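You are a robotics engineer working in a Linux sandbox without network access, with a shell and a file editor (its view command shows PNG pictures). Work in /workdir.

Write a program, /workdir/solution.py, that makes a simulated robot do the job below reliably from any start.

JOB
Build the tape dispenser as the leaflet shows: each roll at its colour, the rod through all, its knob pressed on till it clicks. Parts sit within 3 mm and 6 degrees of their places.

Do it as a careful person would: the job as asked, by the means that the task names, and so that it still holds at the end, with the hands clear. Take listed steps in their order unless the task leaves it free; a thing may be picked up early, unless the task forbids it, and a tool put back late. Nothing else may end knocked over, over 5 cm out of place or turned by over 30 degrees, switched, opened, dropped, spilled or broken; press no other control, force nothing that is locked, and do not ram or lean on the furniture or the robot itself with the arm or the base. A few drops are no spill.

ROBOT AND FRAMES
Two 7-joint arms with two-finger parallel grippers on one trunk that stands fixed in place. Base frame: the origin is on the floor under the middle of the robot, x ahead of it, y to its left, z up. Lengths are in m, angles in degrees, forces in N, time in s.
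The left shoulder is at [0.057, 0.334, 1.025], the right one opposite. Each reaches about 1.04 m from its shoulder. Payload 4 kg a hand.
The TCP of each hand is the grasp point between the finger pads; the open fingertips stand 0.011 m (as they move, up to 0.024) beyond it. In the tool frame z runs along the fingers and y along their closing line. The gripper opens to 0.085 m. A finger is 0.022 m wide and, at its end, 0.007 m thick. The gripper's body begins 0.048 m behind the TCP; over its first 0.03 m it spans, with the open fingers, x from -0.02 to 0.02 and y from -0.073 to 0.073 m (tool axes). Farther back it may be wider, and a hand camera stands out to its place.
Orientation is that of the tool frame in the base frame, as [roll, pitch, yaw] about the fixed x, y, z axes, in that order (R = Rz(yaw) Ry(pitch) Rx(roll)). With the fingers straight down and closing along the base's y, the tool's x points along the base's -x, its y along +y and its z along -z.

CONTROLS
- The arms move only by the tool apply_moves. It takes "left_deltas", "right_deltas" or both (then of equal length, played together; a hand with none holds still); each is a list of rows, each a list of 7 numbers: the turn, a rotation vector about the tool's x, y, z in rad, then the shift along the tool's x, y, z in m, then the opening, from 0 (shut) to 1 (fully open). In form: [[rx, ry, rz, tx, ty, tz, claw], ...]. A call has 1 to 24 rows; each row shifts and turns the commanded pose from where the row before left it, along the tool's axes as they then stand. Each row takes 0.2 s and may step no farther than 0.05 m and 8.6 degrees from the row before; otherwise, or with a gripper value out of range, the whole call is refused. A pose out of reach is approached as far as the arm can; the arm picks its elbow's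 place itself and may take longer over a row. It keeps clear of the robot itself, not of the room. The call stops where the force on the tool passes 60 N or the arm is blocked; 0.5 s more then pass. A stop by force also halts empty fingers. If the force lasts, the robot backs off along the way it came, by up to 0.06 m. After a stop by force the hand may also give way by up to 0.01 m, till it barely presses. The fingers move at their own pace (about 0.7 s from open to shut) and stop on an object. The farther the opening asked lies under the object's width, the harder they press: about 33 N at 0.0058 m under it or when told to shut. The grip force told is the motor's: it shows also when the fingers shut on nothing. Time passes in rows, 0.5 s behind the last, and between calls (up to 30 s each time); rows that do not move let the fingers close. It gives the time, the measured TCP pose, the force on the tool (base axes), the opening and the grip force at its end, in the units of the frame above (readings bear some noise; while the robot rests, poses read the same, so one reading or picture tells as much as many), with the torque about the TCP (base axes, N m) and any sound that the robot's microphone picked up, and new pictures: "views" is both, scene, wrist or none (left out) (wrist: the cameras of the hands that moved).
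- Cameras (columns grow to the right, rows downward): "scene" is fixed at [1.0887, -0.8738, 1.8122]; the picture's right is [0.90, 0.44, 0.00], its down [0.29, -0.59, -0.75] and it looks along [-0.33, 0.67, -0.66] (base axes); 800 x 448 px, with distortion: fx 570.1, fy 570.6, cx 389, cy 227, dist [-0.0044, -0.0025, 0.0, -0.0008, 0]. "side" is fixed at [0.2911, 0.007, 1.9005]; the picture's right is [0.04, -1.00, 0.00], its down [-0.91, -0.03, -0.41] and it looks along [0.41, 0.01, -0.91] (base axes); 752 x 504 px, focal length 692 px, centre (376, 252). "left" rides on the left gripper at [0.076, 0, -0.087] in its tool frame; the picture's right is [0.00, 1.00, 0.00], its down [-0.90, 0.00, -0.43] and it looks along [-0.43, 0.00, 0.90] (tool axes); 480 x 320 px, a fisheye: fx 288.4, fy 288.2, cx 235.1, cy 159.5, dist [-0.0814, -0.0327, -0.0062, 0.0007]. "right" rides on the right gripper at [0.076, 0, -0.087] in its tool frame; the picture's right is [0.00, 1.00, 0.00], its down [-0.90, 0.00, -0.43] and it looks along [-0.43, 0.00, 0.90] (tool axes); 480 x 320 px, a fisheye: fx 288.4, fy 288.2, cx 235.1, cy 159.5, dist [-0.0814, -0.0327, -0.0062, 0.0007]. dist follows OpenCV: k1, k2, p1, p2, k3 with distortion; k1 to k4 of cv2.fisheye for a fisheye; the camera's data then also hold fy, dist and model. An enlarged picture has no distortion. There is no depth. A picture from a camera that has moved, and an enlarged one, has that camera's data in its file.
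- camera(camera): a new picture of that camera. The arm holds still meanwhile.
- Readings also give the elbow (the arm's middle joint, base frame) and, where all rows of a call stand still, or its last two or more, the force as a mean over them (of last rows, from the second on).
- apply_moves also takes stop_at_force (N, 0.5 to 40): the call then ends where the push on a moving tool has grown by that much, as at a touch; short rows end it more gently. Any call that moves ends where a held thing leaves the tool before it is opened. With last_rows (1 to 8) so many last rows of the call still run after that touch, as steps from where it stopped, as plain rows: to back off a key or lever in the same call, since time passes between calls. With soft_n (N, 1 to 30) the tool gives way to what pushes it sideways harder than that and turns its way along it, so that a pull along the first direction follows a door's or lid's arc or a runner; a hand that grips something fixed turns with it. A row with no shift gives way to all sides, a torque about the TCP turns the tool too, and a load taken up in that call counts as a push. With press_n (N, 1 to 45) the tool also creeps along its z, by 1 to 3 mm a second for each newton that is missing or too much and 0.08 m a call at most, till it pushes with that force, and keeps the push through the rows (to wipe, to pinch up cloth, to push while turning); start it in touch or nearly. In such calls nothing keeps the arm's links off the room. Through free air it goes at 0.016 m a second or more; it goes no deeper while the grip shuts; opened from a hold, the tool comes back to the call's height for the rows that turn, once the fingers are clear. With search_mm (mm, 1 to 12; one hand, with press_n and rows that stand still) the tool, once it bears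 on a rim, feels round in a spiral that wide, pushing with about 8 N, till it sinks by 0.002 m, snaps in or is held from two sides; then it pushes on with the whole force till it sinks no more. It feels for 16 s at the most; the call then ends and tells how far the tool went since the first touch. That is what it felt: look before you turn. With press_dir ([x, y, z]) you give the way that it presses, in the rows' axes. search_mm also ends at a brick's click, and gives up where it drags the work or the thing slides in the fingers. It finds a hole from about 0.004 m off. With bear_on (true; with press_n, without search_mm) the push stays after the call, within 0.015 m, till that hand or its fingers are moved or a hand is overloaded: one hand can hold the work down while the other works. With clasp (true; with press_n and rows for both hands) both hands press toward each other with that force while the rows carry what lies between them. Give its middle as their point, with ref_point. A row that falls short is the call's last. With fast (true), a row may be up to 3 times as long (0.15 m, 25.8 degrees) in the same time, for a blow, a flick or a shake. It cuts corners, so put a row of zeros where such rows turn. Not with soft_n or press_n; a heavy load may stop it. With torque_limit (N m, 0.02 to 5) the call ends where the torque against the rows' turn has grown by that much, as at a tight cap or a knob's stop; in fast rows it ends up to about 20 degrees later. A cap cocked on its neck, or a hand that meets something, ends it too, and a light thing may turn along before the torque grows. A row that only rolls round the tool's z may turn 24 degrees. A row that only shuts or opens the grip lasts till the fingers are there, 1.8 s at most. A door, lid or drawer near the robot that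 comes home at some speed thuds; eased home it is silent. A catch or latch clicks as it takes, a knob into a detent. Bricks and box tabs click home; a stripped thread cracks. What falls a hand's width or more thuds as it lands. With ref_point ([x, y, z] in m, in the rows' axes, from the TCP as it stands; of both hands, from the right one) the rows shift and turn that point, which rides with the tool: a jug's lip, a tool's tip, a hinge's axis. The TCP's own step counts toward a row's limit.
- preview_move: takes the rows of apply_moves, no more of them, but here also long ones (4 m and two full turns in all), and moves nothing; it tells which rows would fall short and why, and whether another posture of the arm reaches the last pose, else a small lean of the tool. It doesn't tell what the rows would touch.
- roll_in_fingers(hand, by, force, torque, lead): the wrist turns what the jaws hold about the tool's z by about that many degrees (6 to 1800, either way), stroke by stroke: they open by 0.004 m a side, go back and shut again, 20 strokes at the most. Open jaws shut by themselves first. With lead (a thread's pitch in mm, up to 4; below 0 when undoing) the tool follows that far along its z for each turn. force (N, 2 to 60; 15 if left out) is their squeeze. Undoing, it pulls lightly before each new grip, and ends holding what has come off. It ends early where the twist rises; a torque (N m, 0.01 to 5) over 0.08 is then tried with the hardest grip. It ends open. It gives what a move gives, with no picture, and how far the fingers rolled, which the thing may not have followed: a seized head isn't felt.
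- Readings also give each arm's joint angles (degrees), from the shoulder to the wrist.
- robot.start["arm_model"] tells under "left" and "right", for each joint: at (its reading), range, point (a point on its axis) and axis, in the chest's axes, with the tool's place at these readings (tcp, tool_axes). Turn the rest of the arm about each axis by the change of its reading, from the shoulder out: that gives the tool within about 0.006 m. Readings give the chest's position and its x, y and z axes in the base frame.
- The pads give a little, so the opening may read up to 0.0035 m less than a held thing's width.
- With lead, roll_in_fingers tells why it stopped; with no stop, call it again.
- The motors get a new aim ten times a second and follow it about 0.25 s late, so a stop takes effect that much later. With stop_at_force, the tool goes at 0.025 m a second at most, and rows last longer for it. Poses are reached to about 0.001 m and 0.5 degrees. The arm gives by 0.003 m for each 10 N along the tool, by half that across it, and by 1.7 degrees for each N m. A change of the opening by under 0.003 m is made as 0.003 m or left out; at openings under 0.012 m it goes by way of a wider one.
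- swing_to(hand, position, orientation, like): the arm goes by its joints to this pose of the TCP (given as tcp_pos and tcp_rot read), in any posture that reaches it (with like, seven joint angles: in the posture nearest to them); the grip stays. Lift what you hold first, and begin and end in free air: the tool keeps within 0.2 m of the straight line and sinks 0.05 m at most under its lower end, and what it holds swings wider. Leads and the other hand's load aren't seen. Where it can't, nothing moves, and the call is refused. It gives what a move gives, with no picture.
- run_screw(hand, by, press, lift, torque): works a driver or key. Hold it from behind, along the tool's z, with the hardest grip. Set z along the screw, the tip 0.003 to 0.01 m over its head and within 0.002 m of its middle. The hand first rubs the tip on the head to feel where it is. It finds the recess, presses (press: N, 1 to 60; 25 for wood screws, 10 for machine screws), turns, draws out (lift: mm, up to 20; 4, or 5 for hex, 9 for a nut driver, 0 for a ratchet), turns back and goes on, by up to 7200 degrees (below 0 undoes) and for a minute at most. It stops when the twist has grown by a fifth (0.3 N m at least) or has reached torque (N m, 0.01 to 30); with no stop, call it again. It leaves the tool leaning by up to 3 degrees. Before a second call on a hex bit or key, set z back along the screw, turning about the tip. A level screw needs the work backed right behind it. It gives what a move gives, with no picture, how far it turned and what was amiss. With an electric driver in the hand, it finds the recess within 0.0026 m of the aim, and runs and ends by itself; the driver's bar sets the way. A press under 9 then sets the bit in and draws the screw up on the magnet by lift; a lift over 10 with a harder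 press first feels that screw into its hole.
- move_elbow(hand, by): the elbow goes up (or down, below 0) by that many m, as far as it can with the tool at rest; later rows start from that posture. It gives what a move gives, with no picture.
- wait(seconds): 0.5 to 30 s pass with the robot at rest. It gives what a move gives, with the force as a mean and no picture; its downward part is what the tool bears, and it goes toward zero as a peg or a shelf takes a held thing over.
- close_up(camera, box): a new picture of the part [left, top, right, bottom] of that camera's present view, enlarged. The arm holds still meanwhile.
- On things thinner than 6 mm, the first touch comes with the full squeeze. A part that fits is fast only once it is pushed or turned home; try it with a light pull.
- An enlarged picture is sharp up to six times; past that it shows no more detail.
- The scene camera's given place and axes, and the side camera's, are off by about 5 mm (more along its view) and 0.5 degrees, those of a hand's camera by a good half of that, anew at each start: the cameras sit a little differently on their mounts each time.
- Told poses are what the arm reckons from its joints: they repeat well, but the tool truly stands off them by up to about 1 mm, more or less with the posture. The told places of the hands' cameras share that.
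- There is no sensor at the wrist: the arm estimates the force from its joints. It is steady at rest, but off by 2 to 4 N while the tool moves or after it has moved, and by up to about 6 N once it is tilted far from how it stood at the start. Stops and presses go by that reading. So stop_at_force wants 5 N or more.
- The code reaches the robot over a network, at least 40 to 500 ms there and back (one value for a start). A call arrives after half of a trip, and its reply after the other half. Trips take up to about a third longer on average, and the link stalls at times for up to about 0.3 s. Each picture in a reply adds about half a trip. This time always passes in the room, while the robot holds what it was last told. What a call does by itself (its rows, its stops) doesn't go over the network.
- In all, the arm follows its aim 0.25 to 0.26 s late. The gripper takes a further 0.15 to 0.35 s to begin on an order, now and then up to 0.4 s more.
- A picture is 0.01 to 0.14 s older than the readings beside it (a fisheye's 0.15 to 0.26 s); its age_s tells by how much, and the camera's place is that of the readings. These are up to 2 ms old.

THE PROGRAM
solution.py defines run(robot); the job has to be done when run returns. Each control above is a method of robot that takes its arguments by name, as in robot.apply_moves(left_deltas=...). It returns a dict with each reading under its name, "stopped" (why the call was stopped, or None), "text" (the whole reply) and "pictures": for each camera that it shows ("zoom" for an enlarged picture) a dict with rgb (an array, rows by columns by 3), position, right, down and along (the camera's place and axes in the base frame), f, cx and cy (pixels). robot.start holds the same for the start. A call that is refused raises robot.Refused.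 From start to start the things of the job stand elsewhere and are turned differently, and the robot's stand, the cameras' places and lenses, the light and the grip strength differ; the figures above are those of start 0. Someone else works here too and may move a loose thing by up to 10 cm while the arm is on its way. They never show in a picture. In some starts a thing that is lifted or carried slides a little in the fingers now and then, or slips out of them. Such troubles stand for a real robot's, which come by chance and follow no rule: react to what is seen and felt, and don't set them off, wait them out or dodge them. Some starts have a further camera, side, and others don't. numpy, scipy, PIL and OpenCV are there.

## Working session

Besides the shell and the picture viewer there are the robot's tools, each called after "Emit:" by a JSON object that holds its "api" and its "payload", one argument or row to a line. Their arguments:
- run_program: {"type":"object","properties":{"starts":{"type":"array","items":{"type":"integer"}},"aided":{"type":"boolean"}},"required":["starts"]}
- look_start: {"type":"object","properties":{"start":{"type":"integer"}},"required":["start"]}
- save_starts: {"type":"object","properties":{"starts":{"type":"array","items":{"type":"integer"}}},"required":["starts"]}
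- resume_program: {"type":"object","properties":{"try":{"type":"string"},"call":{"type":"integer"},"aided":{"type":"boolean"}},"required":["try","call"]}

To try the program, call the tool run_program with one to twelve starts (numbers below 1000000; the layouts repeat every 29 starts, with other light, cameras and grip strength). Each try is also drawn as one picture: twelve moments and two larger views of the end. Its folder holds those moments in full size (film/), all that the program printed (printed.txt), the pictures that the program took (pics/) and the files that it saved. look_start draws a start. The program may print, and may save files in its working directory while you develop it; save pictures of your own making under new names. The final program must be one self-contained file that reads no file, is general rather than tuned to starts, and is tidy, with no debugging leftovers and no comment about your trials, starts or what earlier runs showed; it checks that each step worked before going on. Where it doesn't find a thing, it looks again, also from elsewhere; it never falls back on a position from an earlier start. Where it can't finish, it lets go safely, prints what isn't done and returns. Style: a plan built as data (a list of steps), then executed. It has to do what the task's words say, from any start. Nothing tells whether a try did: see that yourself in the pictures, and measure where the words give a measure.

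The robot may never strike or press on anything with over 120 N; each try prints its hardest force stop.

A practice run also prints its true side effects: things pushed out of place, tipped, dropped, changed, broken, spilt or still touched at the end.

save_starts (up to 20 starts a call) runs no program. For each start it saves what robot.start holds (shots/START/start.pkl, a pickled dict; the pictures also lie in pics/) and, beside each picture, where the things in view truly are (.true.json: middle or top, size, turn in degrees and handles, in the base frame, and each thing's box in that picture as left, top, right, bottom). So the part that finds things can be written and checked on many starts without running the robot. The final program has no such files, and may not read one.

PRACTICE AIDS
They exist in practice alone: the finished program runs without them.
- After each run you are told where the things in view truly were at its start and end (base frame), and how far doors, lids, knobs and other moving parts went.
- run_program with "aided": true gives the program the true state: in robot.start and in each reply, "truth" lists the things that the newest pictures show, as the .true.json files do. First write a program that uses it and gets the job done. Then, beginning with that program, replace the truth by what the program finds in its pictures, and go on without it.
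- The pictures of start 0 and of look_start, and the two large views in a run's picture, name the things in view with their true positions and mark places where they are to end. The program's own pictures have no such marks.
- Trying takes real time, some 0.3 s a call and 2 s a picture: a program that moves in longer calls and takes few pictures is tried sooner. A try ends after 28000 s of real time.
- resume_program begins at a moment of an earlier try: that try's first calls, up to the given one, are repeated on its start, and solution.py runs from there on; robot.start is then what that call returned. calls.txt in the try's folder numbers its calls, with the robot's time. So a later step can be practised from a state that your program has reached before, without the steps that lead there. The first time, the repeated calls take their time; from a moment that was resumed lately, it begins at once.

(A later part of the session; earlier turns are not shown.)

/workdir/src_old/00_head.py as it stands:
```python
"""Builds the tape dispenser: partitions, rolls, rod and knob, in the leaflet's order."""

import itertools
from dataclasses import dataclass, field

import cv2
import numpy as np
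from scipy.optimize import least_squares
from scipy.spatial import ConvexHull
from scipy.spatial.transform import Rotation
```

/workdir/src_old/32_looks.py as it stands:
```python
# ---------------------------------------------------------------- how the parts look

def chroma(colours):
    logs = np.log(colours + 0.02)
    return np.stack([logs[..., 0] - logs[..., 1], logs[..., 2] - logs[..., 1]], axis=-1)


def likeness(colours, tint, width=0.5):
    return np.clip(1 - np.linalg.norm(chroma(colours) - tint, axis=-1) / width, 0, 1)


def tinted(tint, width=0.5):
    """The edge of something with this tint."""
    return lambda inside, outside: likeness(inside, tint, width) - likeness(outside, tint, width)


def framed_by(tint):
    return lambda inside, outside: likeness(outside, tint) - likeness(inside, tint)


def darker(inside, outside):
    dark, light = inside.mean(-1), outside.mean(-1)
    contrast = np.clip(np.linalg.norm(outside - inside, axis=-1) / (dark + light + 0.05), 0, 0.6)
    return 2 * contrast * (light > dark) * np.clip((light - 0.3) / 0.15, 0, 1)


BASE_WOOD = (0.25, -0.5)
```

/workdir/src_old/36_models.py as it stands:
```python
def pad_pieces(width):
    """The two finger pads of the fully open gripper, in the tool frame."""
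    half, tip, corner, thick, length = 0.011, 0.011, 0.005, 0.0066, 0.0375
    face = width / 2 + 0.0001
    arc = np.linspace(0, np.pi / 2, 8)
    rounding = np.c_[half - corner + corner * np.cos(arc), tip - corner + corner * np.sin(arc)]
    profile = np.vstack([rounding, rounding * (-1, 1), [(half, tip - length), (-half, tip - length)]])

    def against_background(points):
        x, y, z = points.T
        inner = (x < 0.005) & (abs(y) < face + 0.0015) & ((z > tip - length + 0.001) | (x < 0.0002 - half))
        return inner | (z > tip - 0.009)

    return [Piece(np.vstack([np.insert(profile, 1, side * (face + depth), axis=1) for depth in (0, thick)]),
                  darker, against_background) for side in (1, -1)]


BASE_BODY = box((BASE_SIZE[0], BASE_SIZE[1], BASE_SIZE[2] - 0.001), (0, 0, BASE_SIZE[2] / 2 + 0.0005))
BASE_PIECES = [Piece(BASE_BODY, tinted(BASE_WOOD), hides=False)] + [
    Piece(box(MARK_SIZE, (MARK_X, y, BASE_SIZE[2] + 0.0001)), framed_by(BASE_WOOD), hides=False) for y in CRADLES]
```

```bash
cd /workdir && ls && wc -l src/* && cat mk.sh && cat src/00_head.py src/10_geometry.py src/20_parts.py
```

```text
__pycache__
dev_draw.py
dev_ik.py
dev_load.py
dev_shape.py
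dev_src.py
dev_tail.py
exp3.py
exp4.py
exp5.py
exp6.py
exp7.py
exp_lib.py
lg.sh
mk.sh
mont.py
pics
runs
shots
show.py
solution.py
src
src_old
start0
t1.py
t_base.py
t_col.py
t_edge.py
t_fing.py
t_fits.py
t_hole.py
t_ov.py
t_reach.py
t_rod.py
t_search.py
tmp
trk.py
   14 src/00_head.py
  107 src/10_geometry.py
   30 src/20_parts.py
   50 src/30_picture.py
   57 src/32_looks.py
  128 src/34_fit.py
  112 src/35_search.py
  152 src/36_models.py
   94 src/40_grasps.py
  200 src/50_hand.py
  158 src/60_scene.py
  337 src/70_job.py
   38 src/80_plan.py
 1477 total
#!/bin/sh
cd /workdir; cat src/[0-9]*.py > solution.py; [ "$1" = final ] || cat dev_tail.py $1 >> solution.py; python -m py_compile solution.py && wc -l solution.py
"""Builds the tape dispenser: partitions, rolls, rod and knob, in the leaflet's order."""

import functools
import itertools
from dataclasses import dataclass

import cv2
import numpy as np
from scipy.linalg import eigh
from scipy.optimize import least_squares
from scipy.spatial import ConvexHull
from scipy.spatial.transform import Rotation


# ---------------------------------------------------------------- geometry

def pose(position=(0, 0, 0), rotation=np.eye(3)):
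    matrix = np.eye(4)
    matrix[:3, :3], matrix[:3, 3] = rotation, position
    return matrix


def turn(axis, degrees):
    return pose(rotation=Rotation.from_euler(axis, degrees, degrees=True).as_matrix())


def shift(x=0.0, y=0.0, z=0.0):
    return pose((x, y, z))


def lean(degrees):
    """Tips downward fingers forward."""
    return turn("y", -degrees)


def twist(vector):
    """The pose with this shift (first three) and rotation vector (last three)."""
    return pose(vector[:3], Rotation.from_rotvec(vector[3:]).as_matrix())


def inv(frame):
    return pose(-frame[:3, :3].T @ frame[:3, 3], frame[:3, :3].T)


def apply(frame, points):
    return np.asarray(points) @ frame[:3, :3].T + frame[:3, 3]


def unit(vectors):
    return vectors / np.maximum(np.linalg.norm(vectors, axis=-1, keepdims=True), 1e-12)


def rotation_between(a, b):
    return Rotation.from_matrix(a[:3, :3].T @ b[:3, :3]).as_rotvec()


def gap(a, b):
    """Distance (m) and angle (degrees) between two poses."""
    return np.linalg.norm(a[:3, 3] - b[:3, 3]), np.degrees(np.linalg.norm(rotation_between(a, b)))


def heading(frame):
    """The yaw, in degrees, that the frame's y axis has from the base's y."""
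    return np.degrees(np.arctan2(-frame[0, 1], frame[1, 1]))


def upright(position, yaw):
    return pose(position) @ turn("z", yaw)


class Solid:
    """A convex solid."""

    def __init__(self, vertices, planes=None, surface=None):
        self.vertices = vertices
        self.planes = np.unique(ConvexHull(vertices).equations.round(6), axis=0) if planes is None else planes
        self.surface = np.vstack([vertices, self.creases[0]]) if surface is None else surface

    def at(self, frame):
        return Solid(apply(frame, self.vertices), self.planes @ inv(frame), apply(frame, self.surface))

    def distance(self, points):
        return (points @ self.planes[:, :3].T + self.planes[:, 3]).max(-1)

    def hides(self, points, eye, grown=0.0):
        """Which points lie in or behind the solid, as seen from the eye."""
        near = self.planes[:, :3] @ eye + self.planes[:, 3] - grown
        far = points @ self.planes[:, :3].T + self.planes[:, 3] - grown
        with np.errstate(divide="ignore", invalid="ignore"):
            cut = near / (near - far)
        enter = np.where((near > 0) & (far <= 0), cut, 0).max(1)
        leave = np.where((near <= 0) & (far > 0), cut, 1).min(1)
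        return ~((near > 0) & (far > 0)).any(1) & (enter < leave)

    def creases(self):
        """Points along the edges, each with the normals of its two faces and its stretch of the edge."""
        hull = ConvexHull(self.vertices)
        spacing = np.ptp(self.vertices, axis=0).max() / 10
        found = []
        for face, corners in enumerate(hull.simplices):
            for corner, neighbour in enumerate(hull.neighbors[face]):
                normals = hull.equations[[face, neighbour], :3]
                if face < neighbour and normals[0] @ normals[1] < 0.999:
                    start, end = self.vertices[np.delete(corners, corner)]
                    count = max(round(np.linalg.norm(end - start) / spacing), 1)
                    way = (end - start) / count
                    found += [(start + way * (i + 0.5), *normals, way) for i in range(count)]
        return np.array(found).swapaxes(0, 1)


def box(size, centre=(0, 0, 0)):
    return Solid(np.array(list(itertools.product((-0.5, 0.5), repeat=3))) * size + centre)


def lathe(*profile, sides=24):
    """A body of revolution about y, from (y, radius) pairs."""
    angles = np.linspace(0, 2 * np.pi, sides, endpoint=False)
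    return Solid(np.vstack([np.c_[r * np.cos(angles), np.full(sides, y), r * np.sin(angles)] for y, r in profile]))


# ---------------------------------------------------------------- measures
# Every part's y axis runs along the rod once it is built in. The base's origin is the middle of its
# underside, with the marks on its -x side; the rod's is the middle of its head; the others' their middle.

TABLE = 0.74
WORK_AREA = np.array([(0.50, -0.60), (0.92, 0.72)])
CLEAR_HEIGHT = TABLE + 0.085        # above everything that stands there

BASE_SIZE = (0.104, 0.208, 0.024)
PITCH = 0.0347
SLOTS = [PITCH * (2.5 - i) for i in range(6)]       # from left to right
CRADLES = [PITCH * (2 - i) for i in range(5)]
MARK_X, MARK_SIZE = -0.0445, (0.012, 0.024, 0.00001)
PARTITION_SIZE, PARTITION_SEAT, PARTITION_TOP = (0.070, 0.006, 0.054), 0.035, 0.062
HOLE_HEIGHT, HOLE_RADIUS = 0.0467, 0.0052
ROLL_RADIUS, ROLL_WIDTH, ROLL_SEAT = 0.028, 0.0195, 0.042
ROLL_RELEASE = 0.0478               # the pads do not fit between the partitions
ROD_RADIUS, ROD_TIP, HEAD_HALF = 0.004, 0.204, 0.010
KNOB_RADIUS, KNOB_HALF, KNOB_DEPTH = 0.011, 0.011, 0.012
ROD_HOME = SLOTS[-1] - PARTITION_SIZE[1] / 2 - HEAD_HALF
ROD_REST = HOLE_HEIGHT - HOLE_RADIUS + ROD_RADIUS
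KNOB_ON_ROD = ROD_TIP + KNOB_HALF - KNOB_DEPTH
KNOB_TRIES = [(0, 0), (0, 0.0012), (0, -0.0012), (0.0012, 0.0005), (-0.0012, 0.0005), (0, 0.0024), (0, -0.0024)]

OPEN, PAD_LENGTH = 0.085, 0.0375
WRIST_LENGTH = 0.3095
MOUNT = pose((0.0763, 0, -0.0867), Rotation.from_euler("zxy", (90, 0, -25.5), degrees=True).as_matrix())
CAMERA_AHEAD = pose(rotation=np.diag([1.0, -1.0, -1.0]))    # fingers down, closing along y, camera on the far side
```

```bash
cd /workdir && cat src/30_picture.py src/32_looks.py src/34_fit.py src/35_search.py
```

```text
# ---------------------------------------------------------------- pictures

class Picture:
    """A white-balanced picture with its camera's pose (x right, y down, z along) and lens."""

    def __init__(self, data, frame, white=(128, 128, 128), fingers=()):
        self.frame, self.eye, self.fingers = frame, frame[:3, 3], list(fingers)
        self.rgb = data["rgb"].astype(np.float32) / np.float32(white)
        self.size = np.array(self.rgb.shape[1::-1])
        self.focal = np.array([data["f"], data.get("fy", data["f"])])
        self.centre = np.array([data["cx"], data["cy"]]) - 0.5
        self.model, self.dist = data.get("model"), data.get("dist")

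    def project(self, points):
        local = (np.asarray(points) - self.eye) @ self.frame[:3, :3]
        flat = local[..., :2] / np.maximum(local[..., 2:], 1e-4)
        if self.model == "fisheye":
            radius = np.maximum(np.linalg.norm(flat, axis=-1, keepdims=True), 1e-9)
            angle = np.minimum(np.arctan(radius), 1.2)
            flat = flat * angle * np.polyval([*self.dist[::-1], 1], angle**2) / radius
        return flat * self.focal + self.centre

    def ground(self, pixels, heights):
        """Where the pixels' lines of sight come down to these heights."""
        flat = (pixels - self.centre) / self.focal
        if self.model == "fisheye":
            flat = cv2.fisheye.undistortPoints(flat[None], np.eye(3), np.array(self.dist))[0]
        sights = np.c_[flat, np.ones(len(flat))] @ self.frame[:3, :3].T
        return self.eye + sights * ((heights - self.eye[2]) / np.minimum(sights[:, 2], -1e-3))[:, None]

    def shows(self, pixels, margin=0):
        return np.all((pixels >= margin) & (pixels <= self.size - 1 - margin), axis=-1)

    def sees(self, points, obstacles):
        hidden = [solid.hides(points, self.eye) for solid in [*obstacles, *self.fingers]]
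        return self.shows(self.project(points), 2) & ~np.any(hidden, axis=0)

    def colours(self, points):
        return sample(self.rgb, self.project(points))

    def pixels_per_metre(self, point):
        return self.focal[0] / np.linalg.norm(point - self.eye)


def sample(image, pixels):
    grid = np.float32(pixels).reshape(-1, pixels.shape[-2], 2)
    values = cv2.remap(image, grid, None, cv2.INTER_LINEAR, borderMode=cv2.BORDER_REPLICATE)
    return values.reshape(pixels.shape[:-1] + image.shape[2:])


# ---------------------------------------------------------------- looks: how well colours suit a thing, from 0 to 1

def chroma(colours):
    logs = np.log(colours + 0.02)
    return np.stack([logs[..., 0] - logs[..., 1], logs[..., 2] - logs[..., 1]], axis=-1)


def table_white(rgb):
    """The colour of the grey table: the commonest tint of the picture."""
    colours = rgb[20:240:2, ::2].reshape(-1, 3).astype(np.float32)
    white = np.median(colours, axis=0)
    for width in (0.15, 0.1, 0.06, 0.04, 0.04):
        misses = np.linalg.norm(chroma(colours / white), axis=1)
        white = np.median(colours[misses <= max(width, np.percentile(misses, 5))], axis=0)
    return white


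def tinted(tint, width):
    return lambda colours: np.clip(1.2 - 1.2 * np.linalg.norm(chroma(colours) - tint, axis=-1) / width, 0, 1)


def ramp(colours, none, full):
    return np.clip(np.log((colours.mean(-1) + 0.02) / none) / np.log(full / none), 0, 1)


def white_look(colours):
    return tinted((0.02, 0.02), 0.25)(colours) * ramp(colours, 0.45, 1.5)


def black_look(colours):
    return np.maximum(tinted((0.02, 0.05), 0.27)(colours) * ramp(colours, 1.2, 0.33), ramp(colours, 0.32, 0.2))


def not_wood(colours):
    return 1 - BASE_LOOK(colours)


def steel_on_wood(colours):
    return tinted((0.0, 0.05), 0.35)(colours)


def mark_look(colour):
    return tinted(COLOURS[colour], 0.35 if colour == "white" else 0.65)


def edge_score(look, inside, outside):
    contrast = np.linalg.norm(outside - inside, axis=-1) / (inside.mean(-1) + outside.mean(-1) + 0.05)
    return np.maximum(look(inside) - look(outside), look(inside) * np.minimum(1.5 * contrast, 0.45))


BASE_LOOK = tinted((0.29, -0.5), 0.45)
PARTITION_LOOK = tinted((0.17, -0.32), 0.28)
HEAD_LOOK = tinted((0.31, -0.35), 0.35)
COLOURS = {"white": (0.02, 0.02), "red": (1.09, -0.04), "yellow": (0.17, -1.1),
           "green": (-0.53, -0.5), "blue": (-0.38, 0.58)}


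# ---------------------------------------------------------------- fitting outlines to pictures

@dataclass
class Piece:
    """A convex piece of a thing, and its look. wanted picks the usable points of its outline."""
    solid: Solid
    look: object
    hides: bool = True
    wanted: object = None


@dataclass
class Fit:
    frame: np.ndarray
    share: float      # part of the outline in view on which an edge was found
    support: float    # the same for those stretches of it that fix the worst-fixed way of moving
    count: int


def outline(vertices, eye, spacing):
    """Points on the silhouette of a convex piece as seen from the eye, with their tangents."""
    along = unit(vertices.mean(0) - eye)
    across = unit(np.cross(along, np.eye(3)[np.argmin(abs(along))]))
    local = (vertices - eye) @ np.column_stack([across, np.cross(along, across), along])
    flat = local[:, :2] / np.maximum(local[:, 2:], 1e-3)
    ring = cv2.convexHull(np.float32(flat * 1000), returnPoints=False).ravel()
    starts, sides = vertices[ring], vertices[np.roll(ring, -1)] - vertices[ring]
    seen = np.linalg.norm(flat[np.roll(ring, -1)] - flat[ring], axis=1) * local[:, 2].mean()
    ends = np.cumsum(seen)
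    places = np.arange(spacing / 2, ends[-1], spacing)
    side = np.searchsorted(ends, places)
    part = 1 - (ends[side] - places) / seen[side]
    return starts[side] + sides[side] * part[:, None], unit(sides[side])


def find_edges(picture, pixels, normals, look, reach):
    """The best edge within reach (pixels) along each outward normal: its offset, and whether there is one."""
    step = max(reach / 14, 0.7)
    offsets = np.arange(-np.ceil(reach / step) - 4, np.ceil(reach / step) + 5) * step
    lines = pixels[:, None] + normals[:, None] * offsets[:, None]
    tangents = normals[:, None, ::-1] * (1, -1)
    colours = np.mean([sample(picture.rgb, lines + tangents * k) for k in (-2, -1, 0, 1, 2)], axis=0)
    inside = (colours[:, :-8] + colours[:, 1:-7]) / 2
    outside = (colours[:, 7:-1] + colours[:, 8:]) / 2
    change = outside - inside
    steep = np.linalg.norm(colours[:, 5:-3] - colours[:, 3:-5], axis=2)
    sharp = steep / (np.linalg.norm(change, axis=2) + 0.05)
    score = edge_score(look, inside, outside) * np.clip(sharp, 0, 1)
    best = np.argmax(score * (1 - 0.35 * (offsets[4:-4] / offsets[-5])**2), axis=1)
    rows = np.arange(len(pixels))[:, None]
    window = best[:, None] + np.arange(1, 7)
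    rise = np.einsum("nkc,nc->nk", np.diff(colours, axis=1)[rows, window], change[rows[:, 0], best])
    rise = np.maximum(rise, 0)**2 + 1e-12
    found = ((offsets[window] + step / 2) * rise).sum(1) / rise.sum(1)
    return found, score[rows[:, 0], best] > 0.12


def edge_matches(picture, pieces, frame, reach, obstacles):
    """For the outline points in view (in the thing's frame): normal, edge position along it, and validity."""
    eye = apply(inv(frame), picture.eye)
    solids = [solid.at(inv(frame)) for solid in [*obstacles, *picture.fingers]]
    matches = []
    for piece in pieces:
        middle = piece.solid.vertices.mean(0)
        scale = picture.pixels_per_metre(apply(frame, middle))
        points, tangents = outline(piece.solid.vertices, eye, max(0.0012, 3 / scale))
        pixels = picture.project(apply(frame, points))
        keep = picture.shows(pixels, 5)
        if piece.wanted:
            keep &= piece.wanted(points)
        for other in pieces:
            if other is not piece and other.hides:
                keep &= ~other.solid.hides(points, eye, -0.0003)
        for solid in solids:
            keep &= ~solid.hides(points, eye, 0.0005)
        if not keep.any():
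            continue
        points, tangents, pixels = points[keep], tangents[keep], pixels[keep]
        normals = unit(picture.project(apply(frame, points + 1e-4 * tangents)) - pixels)[:, ::-1] * (1, -1)
        inward = picture.project(apply(frame, points + 0.01 * (middle - points))) - pixels
        normals *= -np.sign((normals * inward).sum(1, keepdims=True))
        offsets, valid = find_edges(picture, pixels, normals, piece.look, max(reach * scale, 1.5))
        matches.append((points, normals, (pixels * normals).sum(1) + offsets, valid))
    return [np.concatenate(column) for column in zip(*matches)] if matches else None


def fit_pose(pictures, pieces, guess, freedom, obstacles=(), reaches=(0.006, 0.003, 0.0015, 0.0008)):
    """Moves a thing's pose until its outline lies on the pictures' edges.

    freedom: how far it may be off the guess, along (m) and about (degrees) its own x, y and z."""
    spread = np.r_[freedom[:3], np.radians(freedom[3:])]
    free = spread > 0

    def placed(values):
        vector = np.zeros(6)
        vector[free] = values * spread[free]
        return guess @ twist(vector)

    def misses(values, matches):
        frame = placed(values)
        return np.concatenate([((picture.project(apply(frame, points)) * normals).sum(1) - edges) / scale
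                               for picture, scale, points, normals, edges, _ in matches])

    values, valid, errors = np.zeros(free.sum()), np.zeros(0, bool), np.zeros(0)
    for reach in reaches:
        frame, matches = placed(values), []
        for picture in pictures:
            match = edge_matches(picture, pieces, frame, reach, obstacles)
            if match:
                matches.append((picture, picture.pixels_per_metre(frame[:3, 3]), *match))
        valid = np.concatenate([match[-1] for match in matches] + [np.zeros(0, bool)])
        if valid.sum() < 8:
            return Fit(guess, 0.0, 0.0, 0)
        noise = reach / 4

        def cost(values):
            scaled = misses(values, matches)[valid] / noise
            return np.r_[np.sign(scaled) * np.sqrt(np.log1p(scaled**2)), values]

        values = least_squares(cost, values, max_nfev=25).x
        errors = abs(misses(values, matches))
    tolerance = max(0.0005, 1.2 / min(match[1] for match in matches))
    good = valid & (errors < tolerance)
    slopes = np.array([misses(values + step, matches) - misses(values, matches) for step in 0.1 * np.eye(len(values))])
    found, expected = (part @ part.T + 2e-8 * np.eye(len(values)) for part in (slopes[:, good], slopes))
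    return Fit(placed(values), good.mean(), eigh(found, expected)[0][0], int(good.sum()))


# ---------------------------------------------------------------- searching pictures for a thing

RANDOM = np.random.default_rng(0)


def look_map(picture, look, covers):
    """Per pixel, the worth of having it inside a thing's outline and the cost of having it just outside."""
    values = np.float32(look(cv2.GaussianBlur(picture.rgb, (0, 0), 0.7)))
    values[picture.rgb.max(-1) < 0.03] = 0
    covered = np.zeros(values.shape, np.uint8)
    for solid in [*covers, *picture.fingers]:
        pixels = np.clip(picture.project(solid.surface), -2000, 2000)
        hull = cv2.convexHull(np.int32(pixels.round()))
        cv2.fillConvexPoly(covered, hull, 1)
        cv2.polylines(covered, [hull], True, 1, 3)
    both = np.where(covered[..., None], np.float32([0.12, 0]), values[..., None])
    return np.pad(cv2.GaussianBlur(both, (0, 0), 0.8), ((1, 1), (1, 1), (0, 0)))


def rate(frames, solid, picture, worth):
    """For each pose, how much better the look suits the inside of the solid's outline than the outside."""
    points, first, second, stretches = solid.creases
    eyes = np.einsum("nji,nj->ni", frames[:, :3, :3], picture.eye - frames[:, :3, 3])
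    facing = [eyes @ normals.T - (points * normals).sum(1) for normals in (first, second)]
    n, k = np.nonzero(facing[0] * facing[1] < 0)
    outward = unit(first[k] * abs(facing[1][n, k, None]) + second[k] * abs(facing[0][n, k, None]))
    inward = solid.vertices.mean(0) - points[k]
    rim = np.minimum(0.004 / np.linalg.norm(inward, axis=1, keepdims=True), 0.2)
    probes = points[k] + np.stack([0.003 * outward, rim * inward, 2 * rim * inward, 0.45 * inward])
    pixels = picture.project(np.einsum("mij,pmj->pmi", frames[n, :3, :3], probes) + frames[n, :3, 3])
    columns, rows = np.moveaxis(np.clip(pixels + 1.5, 0, picture.size + 1).astype(int), -1, 0)
    gains = worth[rows[1:], columns[1:], 0].mean(0) - worth[rows[0], columns[0], 1]
    lengths = np.linalg.norm(np.cross(stretches[k], unit(eyes[n] - points[k])), axis=1)
    return np.bincount(n, lengths * gains, len(frames)) / (np.bincount(n, lengths, len(frames)) + 1e-9)


def best_apart(places, scores, distance, count):
    """Indices of the best places, no two of them nearer than the distance."""
    order, chosen = np.argsort(-scores), []
    while len(order) and len(chosen) < count:
        chosen.append(order[0])
        order = order[np.linalg.norm(places[order] - places[order[0]], axis=1) > distance]
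    return np.array(chosen, int)


def first_guesses(part, picture, worth, region, tumbled):
    """Poses at those places in the region where the part's look stands out."""
    solid, count = part.pieces[0].solid, 16000 if tumbled else 5000
    blur = np.ptp(solid.vertices, axis=0).max() * picture.focal[0] / (picture.eye[2] - TABLE) / 2
    values = worth[1:-1, 1:-1, 1]
    rows, columns = np.indices(values.shape).reshape(2, -1)
    pixels = np.c_[columns, rows].astype(float)
    weights = np.maximum(values - cv2.blur(values, (int(2 * blur) + 1,) * 2), 0).ravel().astype(float)**2 + 1e-9
    weights *= region(picture.ground(pixels, TABLE + 0.025)) + 1e-9
    pixels = pixels[RANDOM.choice(len(pixels), count, p=weights / weights.sum())]
    angles = RANDOM.uniform(-180, 180, (count, 3)) * (0, 0, 1)
    if tumbled:
        angles[:, :2] = RANDOM.uniform(-1, 1, (count, 2)) * (180, part.tumble)
        angles[::2, :2] = 90 * np.round(angles[::2, :2] / 90)
    frames = np.tile(np.eye(4), (count, 1, 1))
    frames[:, :3, :3] = Rotation.from_euler("yxz", angles, degrees=True).as_matrix()
    heights = np.full(count, TABLE + part.height)
    if tumbled:
        heights = TABLE - (frames[:, 2, :3] @ solid.vertices.T).min(1) + np.minimum(RANDOM.exponential(0.015, count), 0.065)
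    frames[:, :3, 3] = picture.ground(pixels, heights)
    return frames


def anywhere(points):
    return np.all((points[:, :2] > WORK_AREA[0]) & (points[:, :2] < WORK_AREA[1]), axis=1)


def around(frames, radius):
    centres = np.array([frame[:2, 3] for frame in frames])
    return lambda points: np.linalg.norm(points[:, None, :2] - centres, axis=2).min(1) < radius


def search(part, pictures, covers, region=anywhere, tumbled=False, count=1, apart=0.025):
    """The likeliest poses of the part with their scores, best first. Unless tumbled, it stands as it was laid out."""
    maps = [(piece.solid, picture, look_map(picture, piece.look, covers))
            for piece in part.pieces if piece.hides for picture in pictures]
    corners = np.vstack([solid.vertices for solid, _, _ in maps])

    def scored(frames, maps=maps):
        sunk = np.maximum(TABLE - frames[:, 2, 3] - (frames[:, 2, :3] @ corners.T).min(1), 0)
        return np.mean([rate(frames, *entry) for entry in maps], axis=0) - 30 * sunk - ~region(frames[:, :3, 3])

    def best_of(trials):
        scores = scored(trials.reshape(-1, 4, 4)).reshape(trials.shape[:2])
        return trials[np.arange(len(trials)), scores.argmax(1)], scores.max(1)

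    frames = first_guesses(part, *maps[0][1:], region, tumbled)
    scores = scored(frames, maps[:len(pictures)])
    frames = frames[best_apart(frames[:, :3, 3], scores, 0.004 if tumbled else 0.007, 24 + 6 * count)]
    spins = np.array([turn("z", yaw) for yaw in np.arange(0, 360, np.degrees(0.006 / abs(corners).max()))])
    trials = spins @ frames[:, None]
    trials[..., 3] = frames[:, None, :, 3]
    frames, scores = best_of(trials)
    freedom = np.ones(6) if tumbled else np.array([1, 1, 0, 0, 0, 1])
    for size in np.geomspace(0.009, 0.0005, 20 if tumbled else 10):
        shape = (len(frames), 24, 6)
        steps = RANDOM.normal(size=shape) * RANDOM.integers(0, 2, shape) * size * freedom
        steps[:, 0] = 0
        moves = np.tile(np.eye(4), shape[:2] + (1, 1))
        moves[..., :3, 3] = steps[..., :3]
        spin = Rotation.from_rotvec(steps[..., 3:].reshape(-1, 3) / abs(corners).max())
        moves[..., :3, :3] = spin.as_matrix().reshape(shape[:2] + (3, 3))
        frames, scores = best_of(frames[:, None] @ moves)
    middles = frames[:, :3] @ np.r_[corners.mean(0), 1]
    return [(scores[i], frames[i]) for i in best_apart(middles, scores, apart, count)]
```

```bash
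cd /workdir && cat src/36_models.py src/40_grasps.py src/50_hand.py
```

```text
# ---------------------------------------------------------------- the parts

@dataclass(eq=False)
class Part:
    kind: str
    pieces: list
    height: float                   # of its origin over the table, as it is laid out
    round: bool = False             # about its y axis
    tumble: float = 180             # how far that axis may be from level after a fall
    colour: str = ""
    frame: np.ndarray = None
    doubtful: bool = True           # it has to be looked for
    hole: tuple = None              # middles of the opening that tells its two ways round apart, and its radius
    place: np.ndarray = None        # in the base's frame, once it is built in

    def __str__(self):
        return f"{self.colour} {self.kind}".strip()

    def solids(self, frame=None):
        return [piece.solid.at(self.frame if frame is None else frame) for piece in self.pieces if piece.hides]

    def corners(self, frame=None):
        return np.vstack([solid.vertices for solid in self.solids(frame)])

    def freedom(self, along, about):
        return (*np.broadcast_to(along, 3), *(np.broadcast_to(about, 3) * (1, not self.round, 1)))


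def base_pieces(colours=None):
    length, width, height = BASE_SIZE
    looks = [mark_look(colour) for colour in colours] if colours else [not_wood] * len(CRADLES)
    return [Piece(box((length, width, height - 0.001), (0, 0, height / 2 + 0.0005)), BASE_LOOK)] + [
        Piece(box(MARK_SIZE, (MARK_X, y, height + 0.0005)), look, hides=False) for y, look in zip(CRADLES, looks)]


def partition_part():
    mouths = [(0, side * PARTITION_SIZE[1] / 2, HOLE_HEIGHT - PARTITION_SEAT) for side in (1, -1)]
    return Part("partition", [Piece(box(PARTITION_SIZE), PARTITION_LOOK)], 0.031, hole=(mouths, HOLE_RADIUS))


def roll_part(colour):
    body = lathe((-ROLL_WIDTH / 2, ROLL_RADIUS), (ROLL_WIDTH / 2, ROLL_RADIUS), sides=32)
    look = white_look if colour == "white" else mark_look(colour)
    return Part("roll", [Piece(body, look)], 0.032, round=True, colour=colour)


def rod_part(steel=white_look):
    head = lathe((-HEAD_HALF, 0.0085), (0.0025 - HEAD_HALF, 0.011), (HEAD_HALF - 0.0012, 0.011), (HEAD_HALF, 0.0098))
    shaft = lathe((0, ROD_RADIUS), (ROD_TIP - 0.0025, ROD_RADIUS), (ROD_TIP, 0.0015), sides=16)
    return Part("rod", [Piece(head, HEAD_LOOK), Piece(shaft, steel)], 0.018, round=True, tumble=8)


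def knob_part():
    body = lathe((-KNOB_HALF, KNOB_RADIUS - 0.0002), (KNOB_HALF - 0.002, KNOB_RADIUS), (KNOB_HALF, 0.0088))
    return Part("knob", [Piece(body, black_look)], 0.015, round=True, hole=([(0, -KNOB_HALF, 0)], ROD_RADIUS))


def end_face(side):
    """What a hand sees of the outermost partition from that side, in the base's frame."""
    y = side * SLOTS[0]
    mouth = lathe((0, HOLE_RADIUS), (side * 0.00001, HOLE_RADIUS)).at(shift(0, y + side * PARTITION_SIZE[1] / 2, HOLE_HEIGHT))
    return [Piece(mouth, lambda colours: ramp(colours, 1.0, 0.15), hides=False),
            Piece(box(PARTITION_SIZE, (0, y, PARTITION_SEAT)), PARTITION_LOOK, hides=False,
                  wanted=lambda points: points[:, 2] > BASE_SIZE[2] + 0.002)]


def tray(row, width, offset, rim):
    """Floor and rims of the tray on which a row of parts stands, that far ahead of its middle."""
    frame = row @ shift(x=-offset)
    return [solid.at(frame) for solid in [box((0.2, width, 0.008))]
            + [box((0.005, width, 2 * rim), (x, 0, 0)) for x in (-0.098, 0.098)]
            + [box((0.2, 0.005, 2 * rim), (0, y, 0)) for y in (0.002 - width / 2, width / 2 - 0.002)]]


def on_table(frame):
    return upright((*frame[:2, 3], TABLE), heading(frame))


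def row_frame(parts):
    places = np.array([part.frame[:2, 3] for part in parts])
    return upright((*places.mean(0), TABLE), -np.degrees(np.arctan(np.polyfit(*places.T[::-1], 1)[0])))


def partition_stand(partitions):
    row = row_frame(partitions)
    return tray(row, 0.26, 0.035, 0.016) + [box((0.052, 0.013, 0.032), (0, 0.038 * (i - 2.5), 0)).at(row) for i in range(6)]


def roll_stand(rolls):
    row = row_frame(rolls)
    return tray(row, 0.27, 0.039, 0.019) + [box((0.004, 0.226, 0.024), (x, 0, 0)).at(row) for x in (-0.0205, 0.0205)]


def rod_stand(rod):
    return [box((0.024, 0.008, 0.048), (0, y, 0)).at(on_table(rod.frame)) for y in (0.047, 0.157)]


def knob_stand(knob):
    return [box((0.023, 0.03, 0.016)).at(on_table(knob.frame))]


# ---------------------------------------------------------------- the gripper, in the tool frame

def fingertip(width):
    """How far the fingers reach beyond the TCP at this opening."""
    return 0.011 + 0.057 * (np.sqrt(1 - (width / 0.114 - 0.095)**2) - 0.759)


def pad_dip(degrees):
    """How far a leaning pad's rounded corner lies under the middle of its tip."""
    return 0.006 * np.sin(np.radians(abs(degrees))) + 0.005 * (1 - np.cos(np.radians(degrees)))


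def pad(face, tip):
    arc = np.linspace(0, np.pi / 2, 6)
    corner = np.c_[0.006 + 0.005 * np.cos(arc), tip - 0.005 + 0.005 * np.sin(arc)]
    profile = np.vstack([corner, corner * (-1, 1), [(0.011, tip - PAD_LENGTH), (-0.011, tip - PAD_LENGTH)]])
    return Solid(np.vstack([np.insert(profile, 1, face + np.sign(face) * depth, axis=1) for depth in (0, 0.0066)]))


@functools.cache
def gripper(millimetres):
    """At this opening: the two pads, then the rest of the fingers, the body and the camera."""
    tip, half = fingertip(millimetres / 1000), millimetres / 2000 + 0.0001
    back = [(0.007, half + 0.006, tip - 0.008), (0.007, half + 0.011, tip - 0.008), (0.008, half + 0.014, tip - 0.02),
            (0.008, half + 0.006, tip - 0.04), (0.008, half + 0.017, tip - 0.04)]
    links = [(0.0135, half + 0.001, tip - 0.039), (0.0135, half + 0.017, tip - 0.039), (0.0135, half + 0.032, tip - 0.046),
             (0.02, half / 4 + 0.004, -0.05), (0.02, 0.062 + half / 4, -0.05)]
    return ([pad(side * half, tip) for side in (1, -1)]
            + [Solid(np.vstack([np.array(corners) * (x, side, 1) for x in (1, -1)]))
               for corners in (back, links) for side in (1, -1)]
            + [box((0.04, 0.124 + half / 2, 0.03), (0, 0, -0.064)), box((0.084, 0.094, 0.14), (0, 0, -0.148)),
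               box((0.06, 0.06, 0.05), (0.072, 0, -0.105))])


def gripper_at(tool, width):
    return [solid.at(tool) for solid in gripper(round(width * 1000))]


def pad_pieces(width):
    """The outlines of the fully open pads, where they stand against the background."""
    face, tip = width / 2 + 0.0001, 0.011

    def against_background(points):
        x, y, z = points.T
        inner = (x < 0.005) & (abs(y) < face + 0.0015) & ((z > tip - PAD_LENGTH + 0.001) | (x < -0.0108))
        return inner | (z > tip - 0.009)

    return [Piece(pad(side * face, tip), lambda colours: ramp(colours, 1.3, 0.25), wanted=against_background)
            for side in (1, -1)]


# ---------------------------------------------------------------- grasps

@dataclass
class Grasp:
    tool: np.ndarray        # in the part's frame
    width: float
    opening: float          # on the way in
    cost: float = 0.0


def grasp_at(point, orientation, width, opening, cost=0.0):
    """The grasp whose closed pads have the middle of their tips at the point."""
    return Grasp(shift(*point) @ orientation @ CAMERA_AHEAD @ shift(z=-fingertip(width)), width, opening, cost)


LEANS = range(20, 60, 5)
GRASPS = {
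    "partition": [grasp_at((0.005, 0, z), lean(angle), PARTITION_SIZE[1], opening, cost)
                  for angle in LEANS for z, opening, cost in ((0.005, 0.024, 0), (0.012, 0.02, 0.3), (0.018, 0.016, 0.8))],
    "roll": [grasp_at((0.004, 0, 0.016 + pad_dip(angle)), lean(angle), ROLL_WIDTH, 0.036) for angle in LEANS],
    "rod": [grasp_at((0, -0.0045, z), turn("z", -90) @ lean(-30), 2 * KNOB_RADIUS, 0.036, cost)
            for z, cost in ((-0.006, 0), (-0.003, 0.3))],
    "knob": [grasp_at((0, 0.004, -0.0022), turn("z", 90) @ lean(-15), 2 * KNOB_RADIUS, 0.036)],
}


def edge_grasps(part):
    """Grasps across the edges of a partition or roll that lies on a face."""
    if part.round:
        spans, depths, offsets = [(spin, 2 * ROLL_RADIUS) for spin in range(0, 360, 30)], (0.007, 0.002, -0.002), (0,)
    else:
        spans = [(spin, PARTITION_SIZE[0 if spin % 180 else 2]) for spin in range(0, 360, 90)]
        depths, offsets = (0.007, 0.004, 0.0015), (0, 0.012, -0.012, 0.02, -0.02)
    grasps = []
    for (spin, width), face, angle, depth, offset in itertools.product(spans, (0, 180), range(-45, 60, 15), depths, offsets):
        cost = 40 * (depths[0] - depth) + 8 * abs(offset) + abs(angle) / 300
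        grasp = grasp_at((offset, 0, pad_dip(angle) - depth), lean(angle), width, width + 0.013, cost)
        grasp.tool = turn("z", face) @ turn("y", spin) @ turn("x", -90) @ grasp.tool
        grasps.append(grasp)
    return grasps


def levelled(frame):
    """The frame turned about its y axis until its x axis is level."""
    across = np.cross(frame[:3, 1], (0, 0, 1))
    if np.linalg.norm(across) < 0.01:
        return frame
    return pose(frame[:3, 3], np.column_stack([unit(across), frame[:3, 1], np.cross(unit(across), frame[:3, 1])]))


def likenesses(part, frame):
    """The frames that describe the same lie of the part."""
    if part.kind in ("rod", "knob"):
        return [levelled(frame) @ lean(angle) for angle in range(-45, 50, 5)]
    frame = levelled(frame) if part.round else frame
    return [frame, frame @ turn("z", 180)]


def has_tumbled(part):
    return abs(part.frame[2, 1]) > 0.2 or (not part.round and part.frame[2, 2] < 0.97)


def leans_on(part, other):
    if part is other or part.doubtful or not has_tumbled(part):
        return False
    return min(solid.distance(mine.surface).min() for solid in other.solids() for mine in part.solids()) < 0.005


def way_out(tool):
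    """The steepest way up along the pads."""
    return unit(np.array([0, 0, 1]) - tool[2, 1] * tool[:3, 1])


def clearance(tool, grasp, obstacles, approach):
    """The least distance between the gripper and the obstacles, on its way in to this pose and as it shuts."""
    least = np.inf
    near = [solid for solid in obstacles if solid.distance(tool[:3, 3]) < 0.2]
    theirs = np.vstack([solid.surface for solid in near] + [np.full(3, 10.0)])
    for back, opening in [(0, grasp.width)] + [(back, grasp.opening) for back in (0, 0.008, 0.02, 0.04)]:
        solids = gripper_at(shift(*back * approach) @ tool, opening)
        ours = np.vstack([solid.surface for solid in solids])
        least = min(least, ours[:, 2].min() - TABLE, *(solid.distance(ours).min() for solid in near),
                    *(solid.distance(theirs).min() for solid in solids))
        if least < 0:
            break
    return least


def meeting_frame(left, right, position, forward):
    """The pose at which a part is passed between tools that hold it so: they form a V that leans forward."""
    down, across = unit(left[:3, 2] + right[:3, 2]), unit(right[:3, 2] - left[:3, 2])
    return pose(position) @ lean(forward) @ pose(rotation=np.array([np.cross(down, across), across, -down]))


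# ---------------------------------------------------------------- the hands

class Trouble(Exception):
    """A step did not work out."""


class Hand:
    NATURAL = np.array([0.0, 40.0, 0.0, 90.0, 0.0, 40.0, 0.0])

    def __init__(self, robot, name):
        self.robot, self.name = robot, name
        self.side = 1 if name == "left" else -1
        self.model = robot.start["arm_model"][name]
        self.chest = pose(robot.start["chest position"], np.array(robot.start["chest axes"]).T)
        self.shoulder = apply(self.chest, self.model["point"][1])
        self.home = shift(0.6, 0.3 * self.side, 1.0) @ lean(25) @ CAMERA_AHEAD
        self.aside = shift(0.48, 0.46 * self.side, 1.03) @ lean(25) @ CAMERA_AHEAD
        self.mount, self.white, self.lens = MOUNT, (128, 128, 128), None
        self.load = self.held = self.grasp = self.taken_at = None
        self.read(robot.start)
        self.aim, self.opening = self.tcp.copy(), min(self.width, OPEN)

    def read(self, reply):
        turned = Rotation.from_euler("xyz", reply[f"{self.name}_tcp_rot"], degrees=True)
        self.tcp = pose(reply[f"{self.name}_tcp_pos"], turned.as_matrix())
        self.force = np.array(reply[f"{self.name}_contact_force"])
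        self.width = reply[f"{self.name}_grip_width"]
        self.joints = np.array(reply[f"{self.name}_joint angles"])
        if reply.get("stopped"):
            self.aim = self.tcp.copy()
        if self.load and self.width < self.grasp.width - 0.004:
            lost, self.load = self.load, None
            lost.doubtful = True
            raise Trouble(f"the {lost} slipped out of the {self.name} hand")
        if self.load:
            self.load.frame = self.tcp @ self.held

    # ---- kinematics

    def tool_at(self, joints):
        frame = self.chest
        for angle, zero, point, axis in zip(joints, self.model["at"], self.model["point"], self.model["axis"]):
            rotation = cv2.Rodrigues(np.radians(angle - zero) * np.array(axis))[0]
            frame = frame @ pose(point - rotation @ point, rotation)
        return frame @ pose(self.model["tcp"], np.array(self.model["tool_axes"]).T)

    def posture_for(self, target):
        """Joint angles that come nearest to the target with the elbow up and the wrist unwound."""
        def misses(joints):
            tool = self.tool_at(joints)
            return np.r_[1000 * (tool[:3, 3] - target[:3, 3]), 200 * rotation_between(tool, target),
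                         (joints - self.NATURAL) * (0.002, 0.002, 0.02, 0.002, 0.005, 0.002, 0.002)]
        bounds = (np.array(self.model["range"]) + (5, -5)).T
        return least_squares(misses, self.NATURAL, bounds=bounds, max_nfev=60).x

    def effort(self, target):
        """How awkward the pose is: tilted, twisted, or near the arm's full stretch."""
        stretch = np.linalg.norm(apply(target, (0, 0, -WRIST_LENGTH)) - self.shoulder)
        if not 0.3 < stretch < 0.725 or target[2, 2] > -0.35:
            return np.inf
        return 1 + target[2, 2] + 0.1 * (1 - target[0, 0]) + 50 * max(stretch - 0.685, 0)

    def reaches(self, target):
        distance, angle = gap(self.tool_at(self.posture_for(target)), target)
        return distance < 0.001 and angle < 0.5

    def solids(self):
        return gripper_at(self.tcp, self.width)

    def above(self, target, height=CLEAR_HEIGHT):
        """The pose over the target at which the hand and its load are clear of everything."""
        points = [solid.vertices for solid in gripper_at(target, self.grasp.width if self.load else self.opening)]
        if self.load:
            points.append(self.load.corners(target @ self.held))
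        return shift(z=max(height - np.vstack(points)[:, 2].min(), 0)) @ target

    # ---- moving

    def rows(self, target, step=0.04, count=1):
        """Rows that lead from the commanded pose straight to the target."""
        distance, angle = gap(self.aim, target)
        count = max(count, int(np.ceil(max(distance / step, angle / 7))))
        spin, way = rotation_between(self.aim, target) / count, (target[:3, 3] - self.aim[:3, 3]) / count
        rows = []
        for i in range(count):
            axes = self.aim[:3, :3] @ Rotation.from_rotvec(spin * i).as_matrix()
            rows.append([*map(float, spin), *map(float, axes.T @ way), self.opening / OPEN])
        self.aim = target.copy()
        return rows

    def still(self, count=1):
        return [[0.0] * 6 + [self.opening / OPEN]] * count

    def play(self, rows, **options):
        """Plays rows, and tells whether they ran to their end."""
        for first in range(0, len(rows), 24):
            reply = self.robot.apply_moves(**{f"{self.name}_deltas": rows[first:first + 24]}, **options)
            self.read(reply)
            if reply["stopped"]:
                return False
        return True

    def feel(self, target, step=0.005, force=6):
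        """Moves straight to the target unless it touches something first; tells whether it got there."""
        return self.play(self.rows(target, step) + self.still(), stop_at_force=force)

    def move(self, target, step=0.04):
        """Moves straight to the target through free air."""
        for _ in range(2):
            ended = self.play(self.rows(target, step) + self.still())
            distance, angle = gap(self.tcp, target)
            self.aim = self.tcp.copy()
            if distance < 0.003 and angle < 1.5:
                return
            if not ended:
                break
        raise Trouble(f"the {self.name} hand did not get where it was sent")

    def rise(self):
        clear = self.above(self.aim)
        if clear[2, 3] > self.aim[2, 3] + 0.001:
            self.move(clear, 0.025)

    def go(self, target):
        """Travels over everything to the target, or as low over it as is clear."""
        self.rise()
        target = self.above(target)
        distance, angle = gap(self.aim, target)
        if angle > 75:
            halfway = self.tool_at((self.joints + self.posture_for(target)) / 2)
            self.move(self.above(pose((self.aim[:3, 3] + target[:3, 3]) / 2, halfway[:3, :3])))
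        if distance > 0.001 or angle > 0.5:
            self.move(target)

    def swing_home(self):
        orientation = Rotation.from_matrix(self.home[:3, :3]).as_euler("xyz", degrees=True)
        self.read(self.robot.swing_to(hand=self.name, position=self.home[:3, 3].tolist(),
                                      orientation=orientation.tolist(), like=self.posture_for(self.home).tolist()))
        self.aim = self.tcp.copy()
        self.move(self.home)

    def grip(self, opening):
        self.opening = opening
        self.play(self.still())

    def take(self, part, grasp):
        """Shuts the fingers on the part and checks by their opening that they have it."""
        self.grip(0)
        if abs(self.width - grasp.width) > 0.0035:
            part.doubtful = True
            self.grip(min(max(grasp.opening, self.width + 0.008), OPEN))
            raise Trouble(f"the fingers did not close on the {part} as they should")
        self.load, self.grasp, self.held, self.taken_at = part, grasp, inv(grasp.tool), self.tcp

    def release(self, margin=0.01):
        """Lets go, having first taken any strain out of the arm."""
        self.load = None
        self.opening = min(self.width + margin, OPEN)
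        self.play(self.rows(self.tcp) + self.still(4))

    # ---- looking

    def look(self, points=None, margin=14):
        """A picture from the hand's camera; with points, enlarged to the part that shows them."""
        frame = self.tcp @ self.mount
        if points is None:
            data = self.robot.camera(camera=self.name)["pictures"][self.name]
        else:
            whole = Picture(self.lens, frame)
            pixels = whole.project(points)
            low = np.clip(pixels.min(0) - margin, 0, whole.size - 60)
            high = np.clip(pixels.max(0) + margin, low + 60, whole.size)
            data = self.robot.close_up(camera=self.name, box=[int(value) for value in (*low, *high)])["pictures"]["zoom"]
        return Picture(data, frame, self.white, self.solids()[:6])

    def face(self, point, view):
        """Takes the camera to this offset from the point, or as near to it as the arm stretches."""
        for back in sorted(np.arange(-0.2, 0.3, 0.02), key=abs):
            offset = np.subtract(view, (back, 0, 0))
            angle = np.clip(17 + np.degrees(np.arctan2(-offset[0], offset[2])), 0, 55)
            tool = pose(point + offset, (lean(angle) @ CAMERA_AHEAD @ self.mount)[:3, :3]) @ inv(self.mount)
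            if self.effort(self.above(tool)) < 1:
                return self.go(tool)
        raise Trouble(f"the {self.name} hand cannot look there")

    def calibrate(self):
        """Takes the white balance from the table, and the camera's true mount from the open fingers."""
        self.lens = self.robot.camera(camera=self.name)["pictures"][self.name]
        self.white = table_white(self.lens["rgb"])
        pads = pad_pieces(self.width)
        pictures = [self.look(apply(self.tcp, piece.solid.vertices), 18) for piece in pads]
        for picture in pictures:
            picture.fingers = []
        fit = fit_pose(pictures, pads, self.tcp, (0.004, 0.004, 0.004, 0.4, 0.4, 0.4),
                       reaches=(0.008, 0.007, 0.004, 0.002, 0.001, 0.0005, 0.0003))
        if fit.share < 0.5:
            raise Trouble(f"the {self.name} camera does not show its fingers clearly")
        self.mount = inv(fit.frame) @ self.tcp @ self.mount
```

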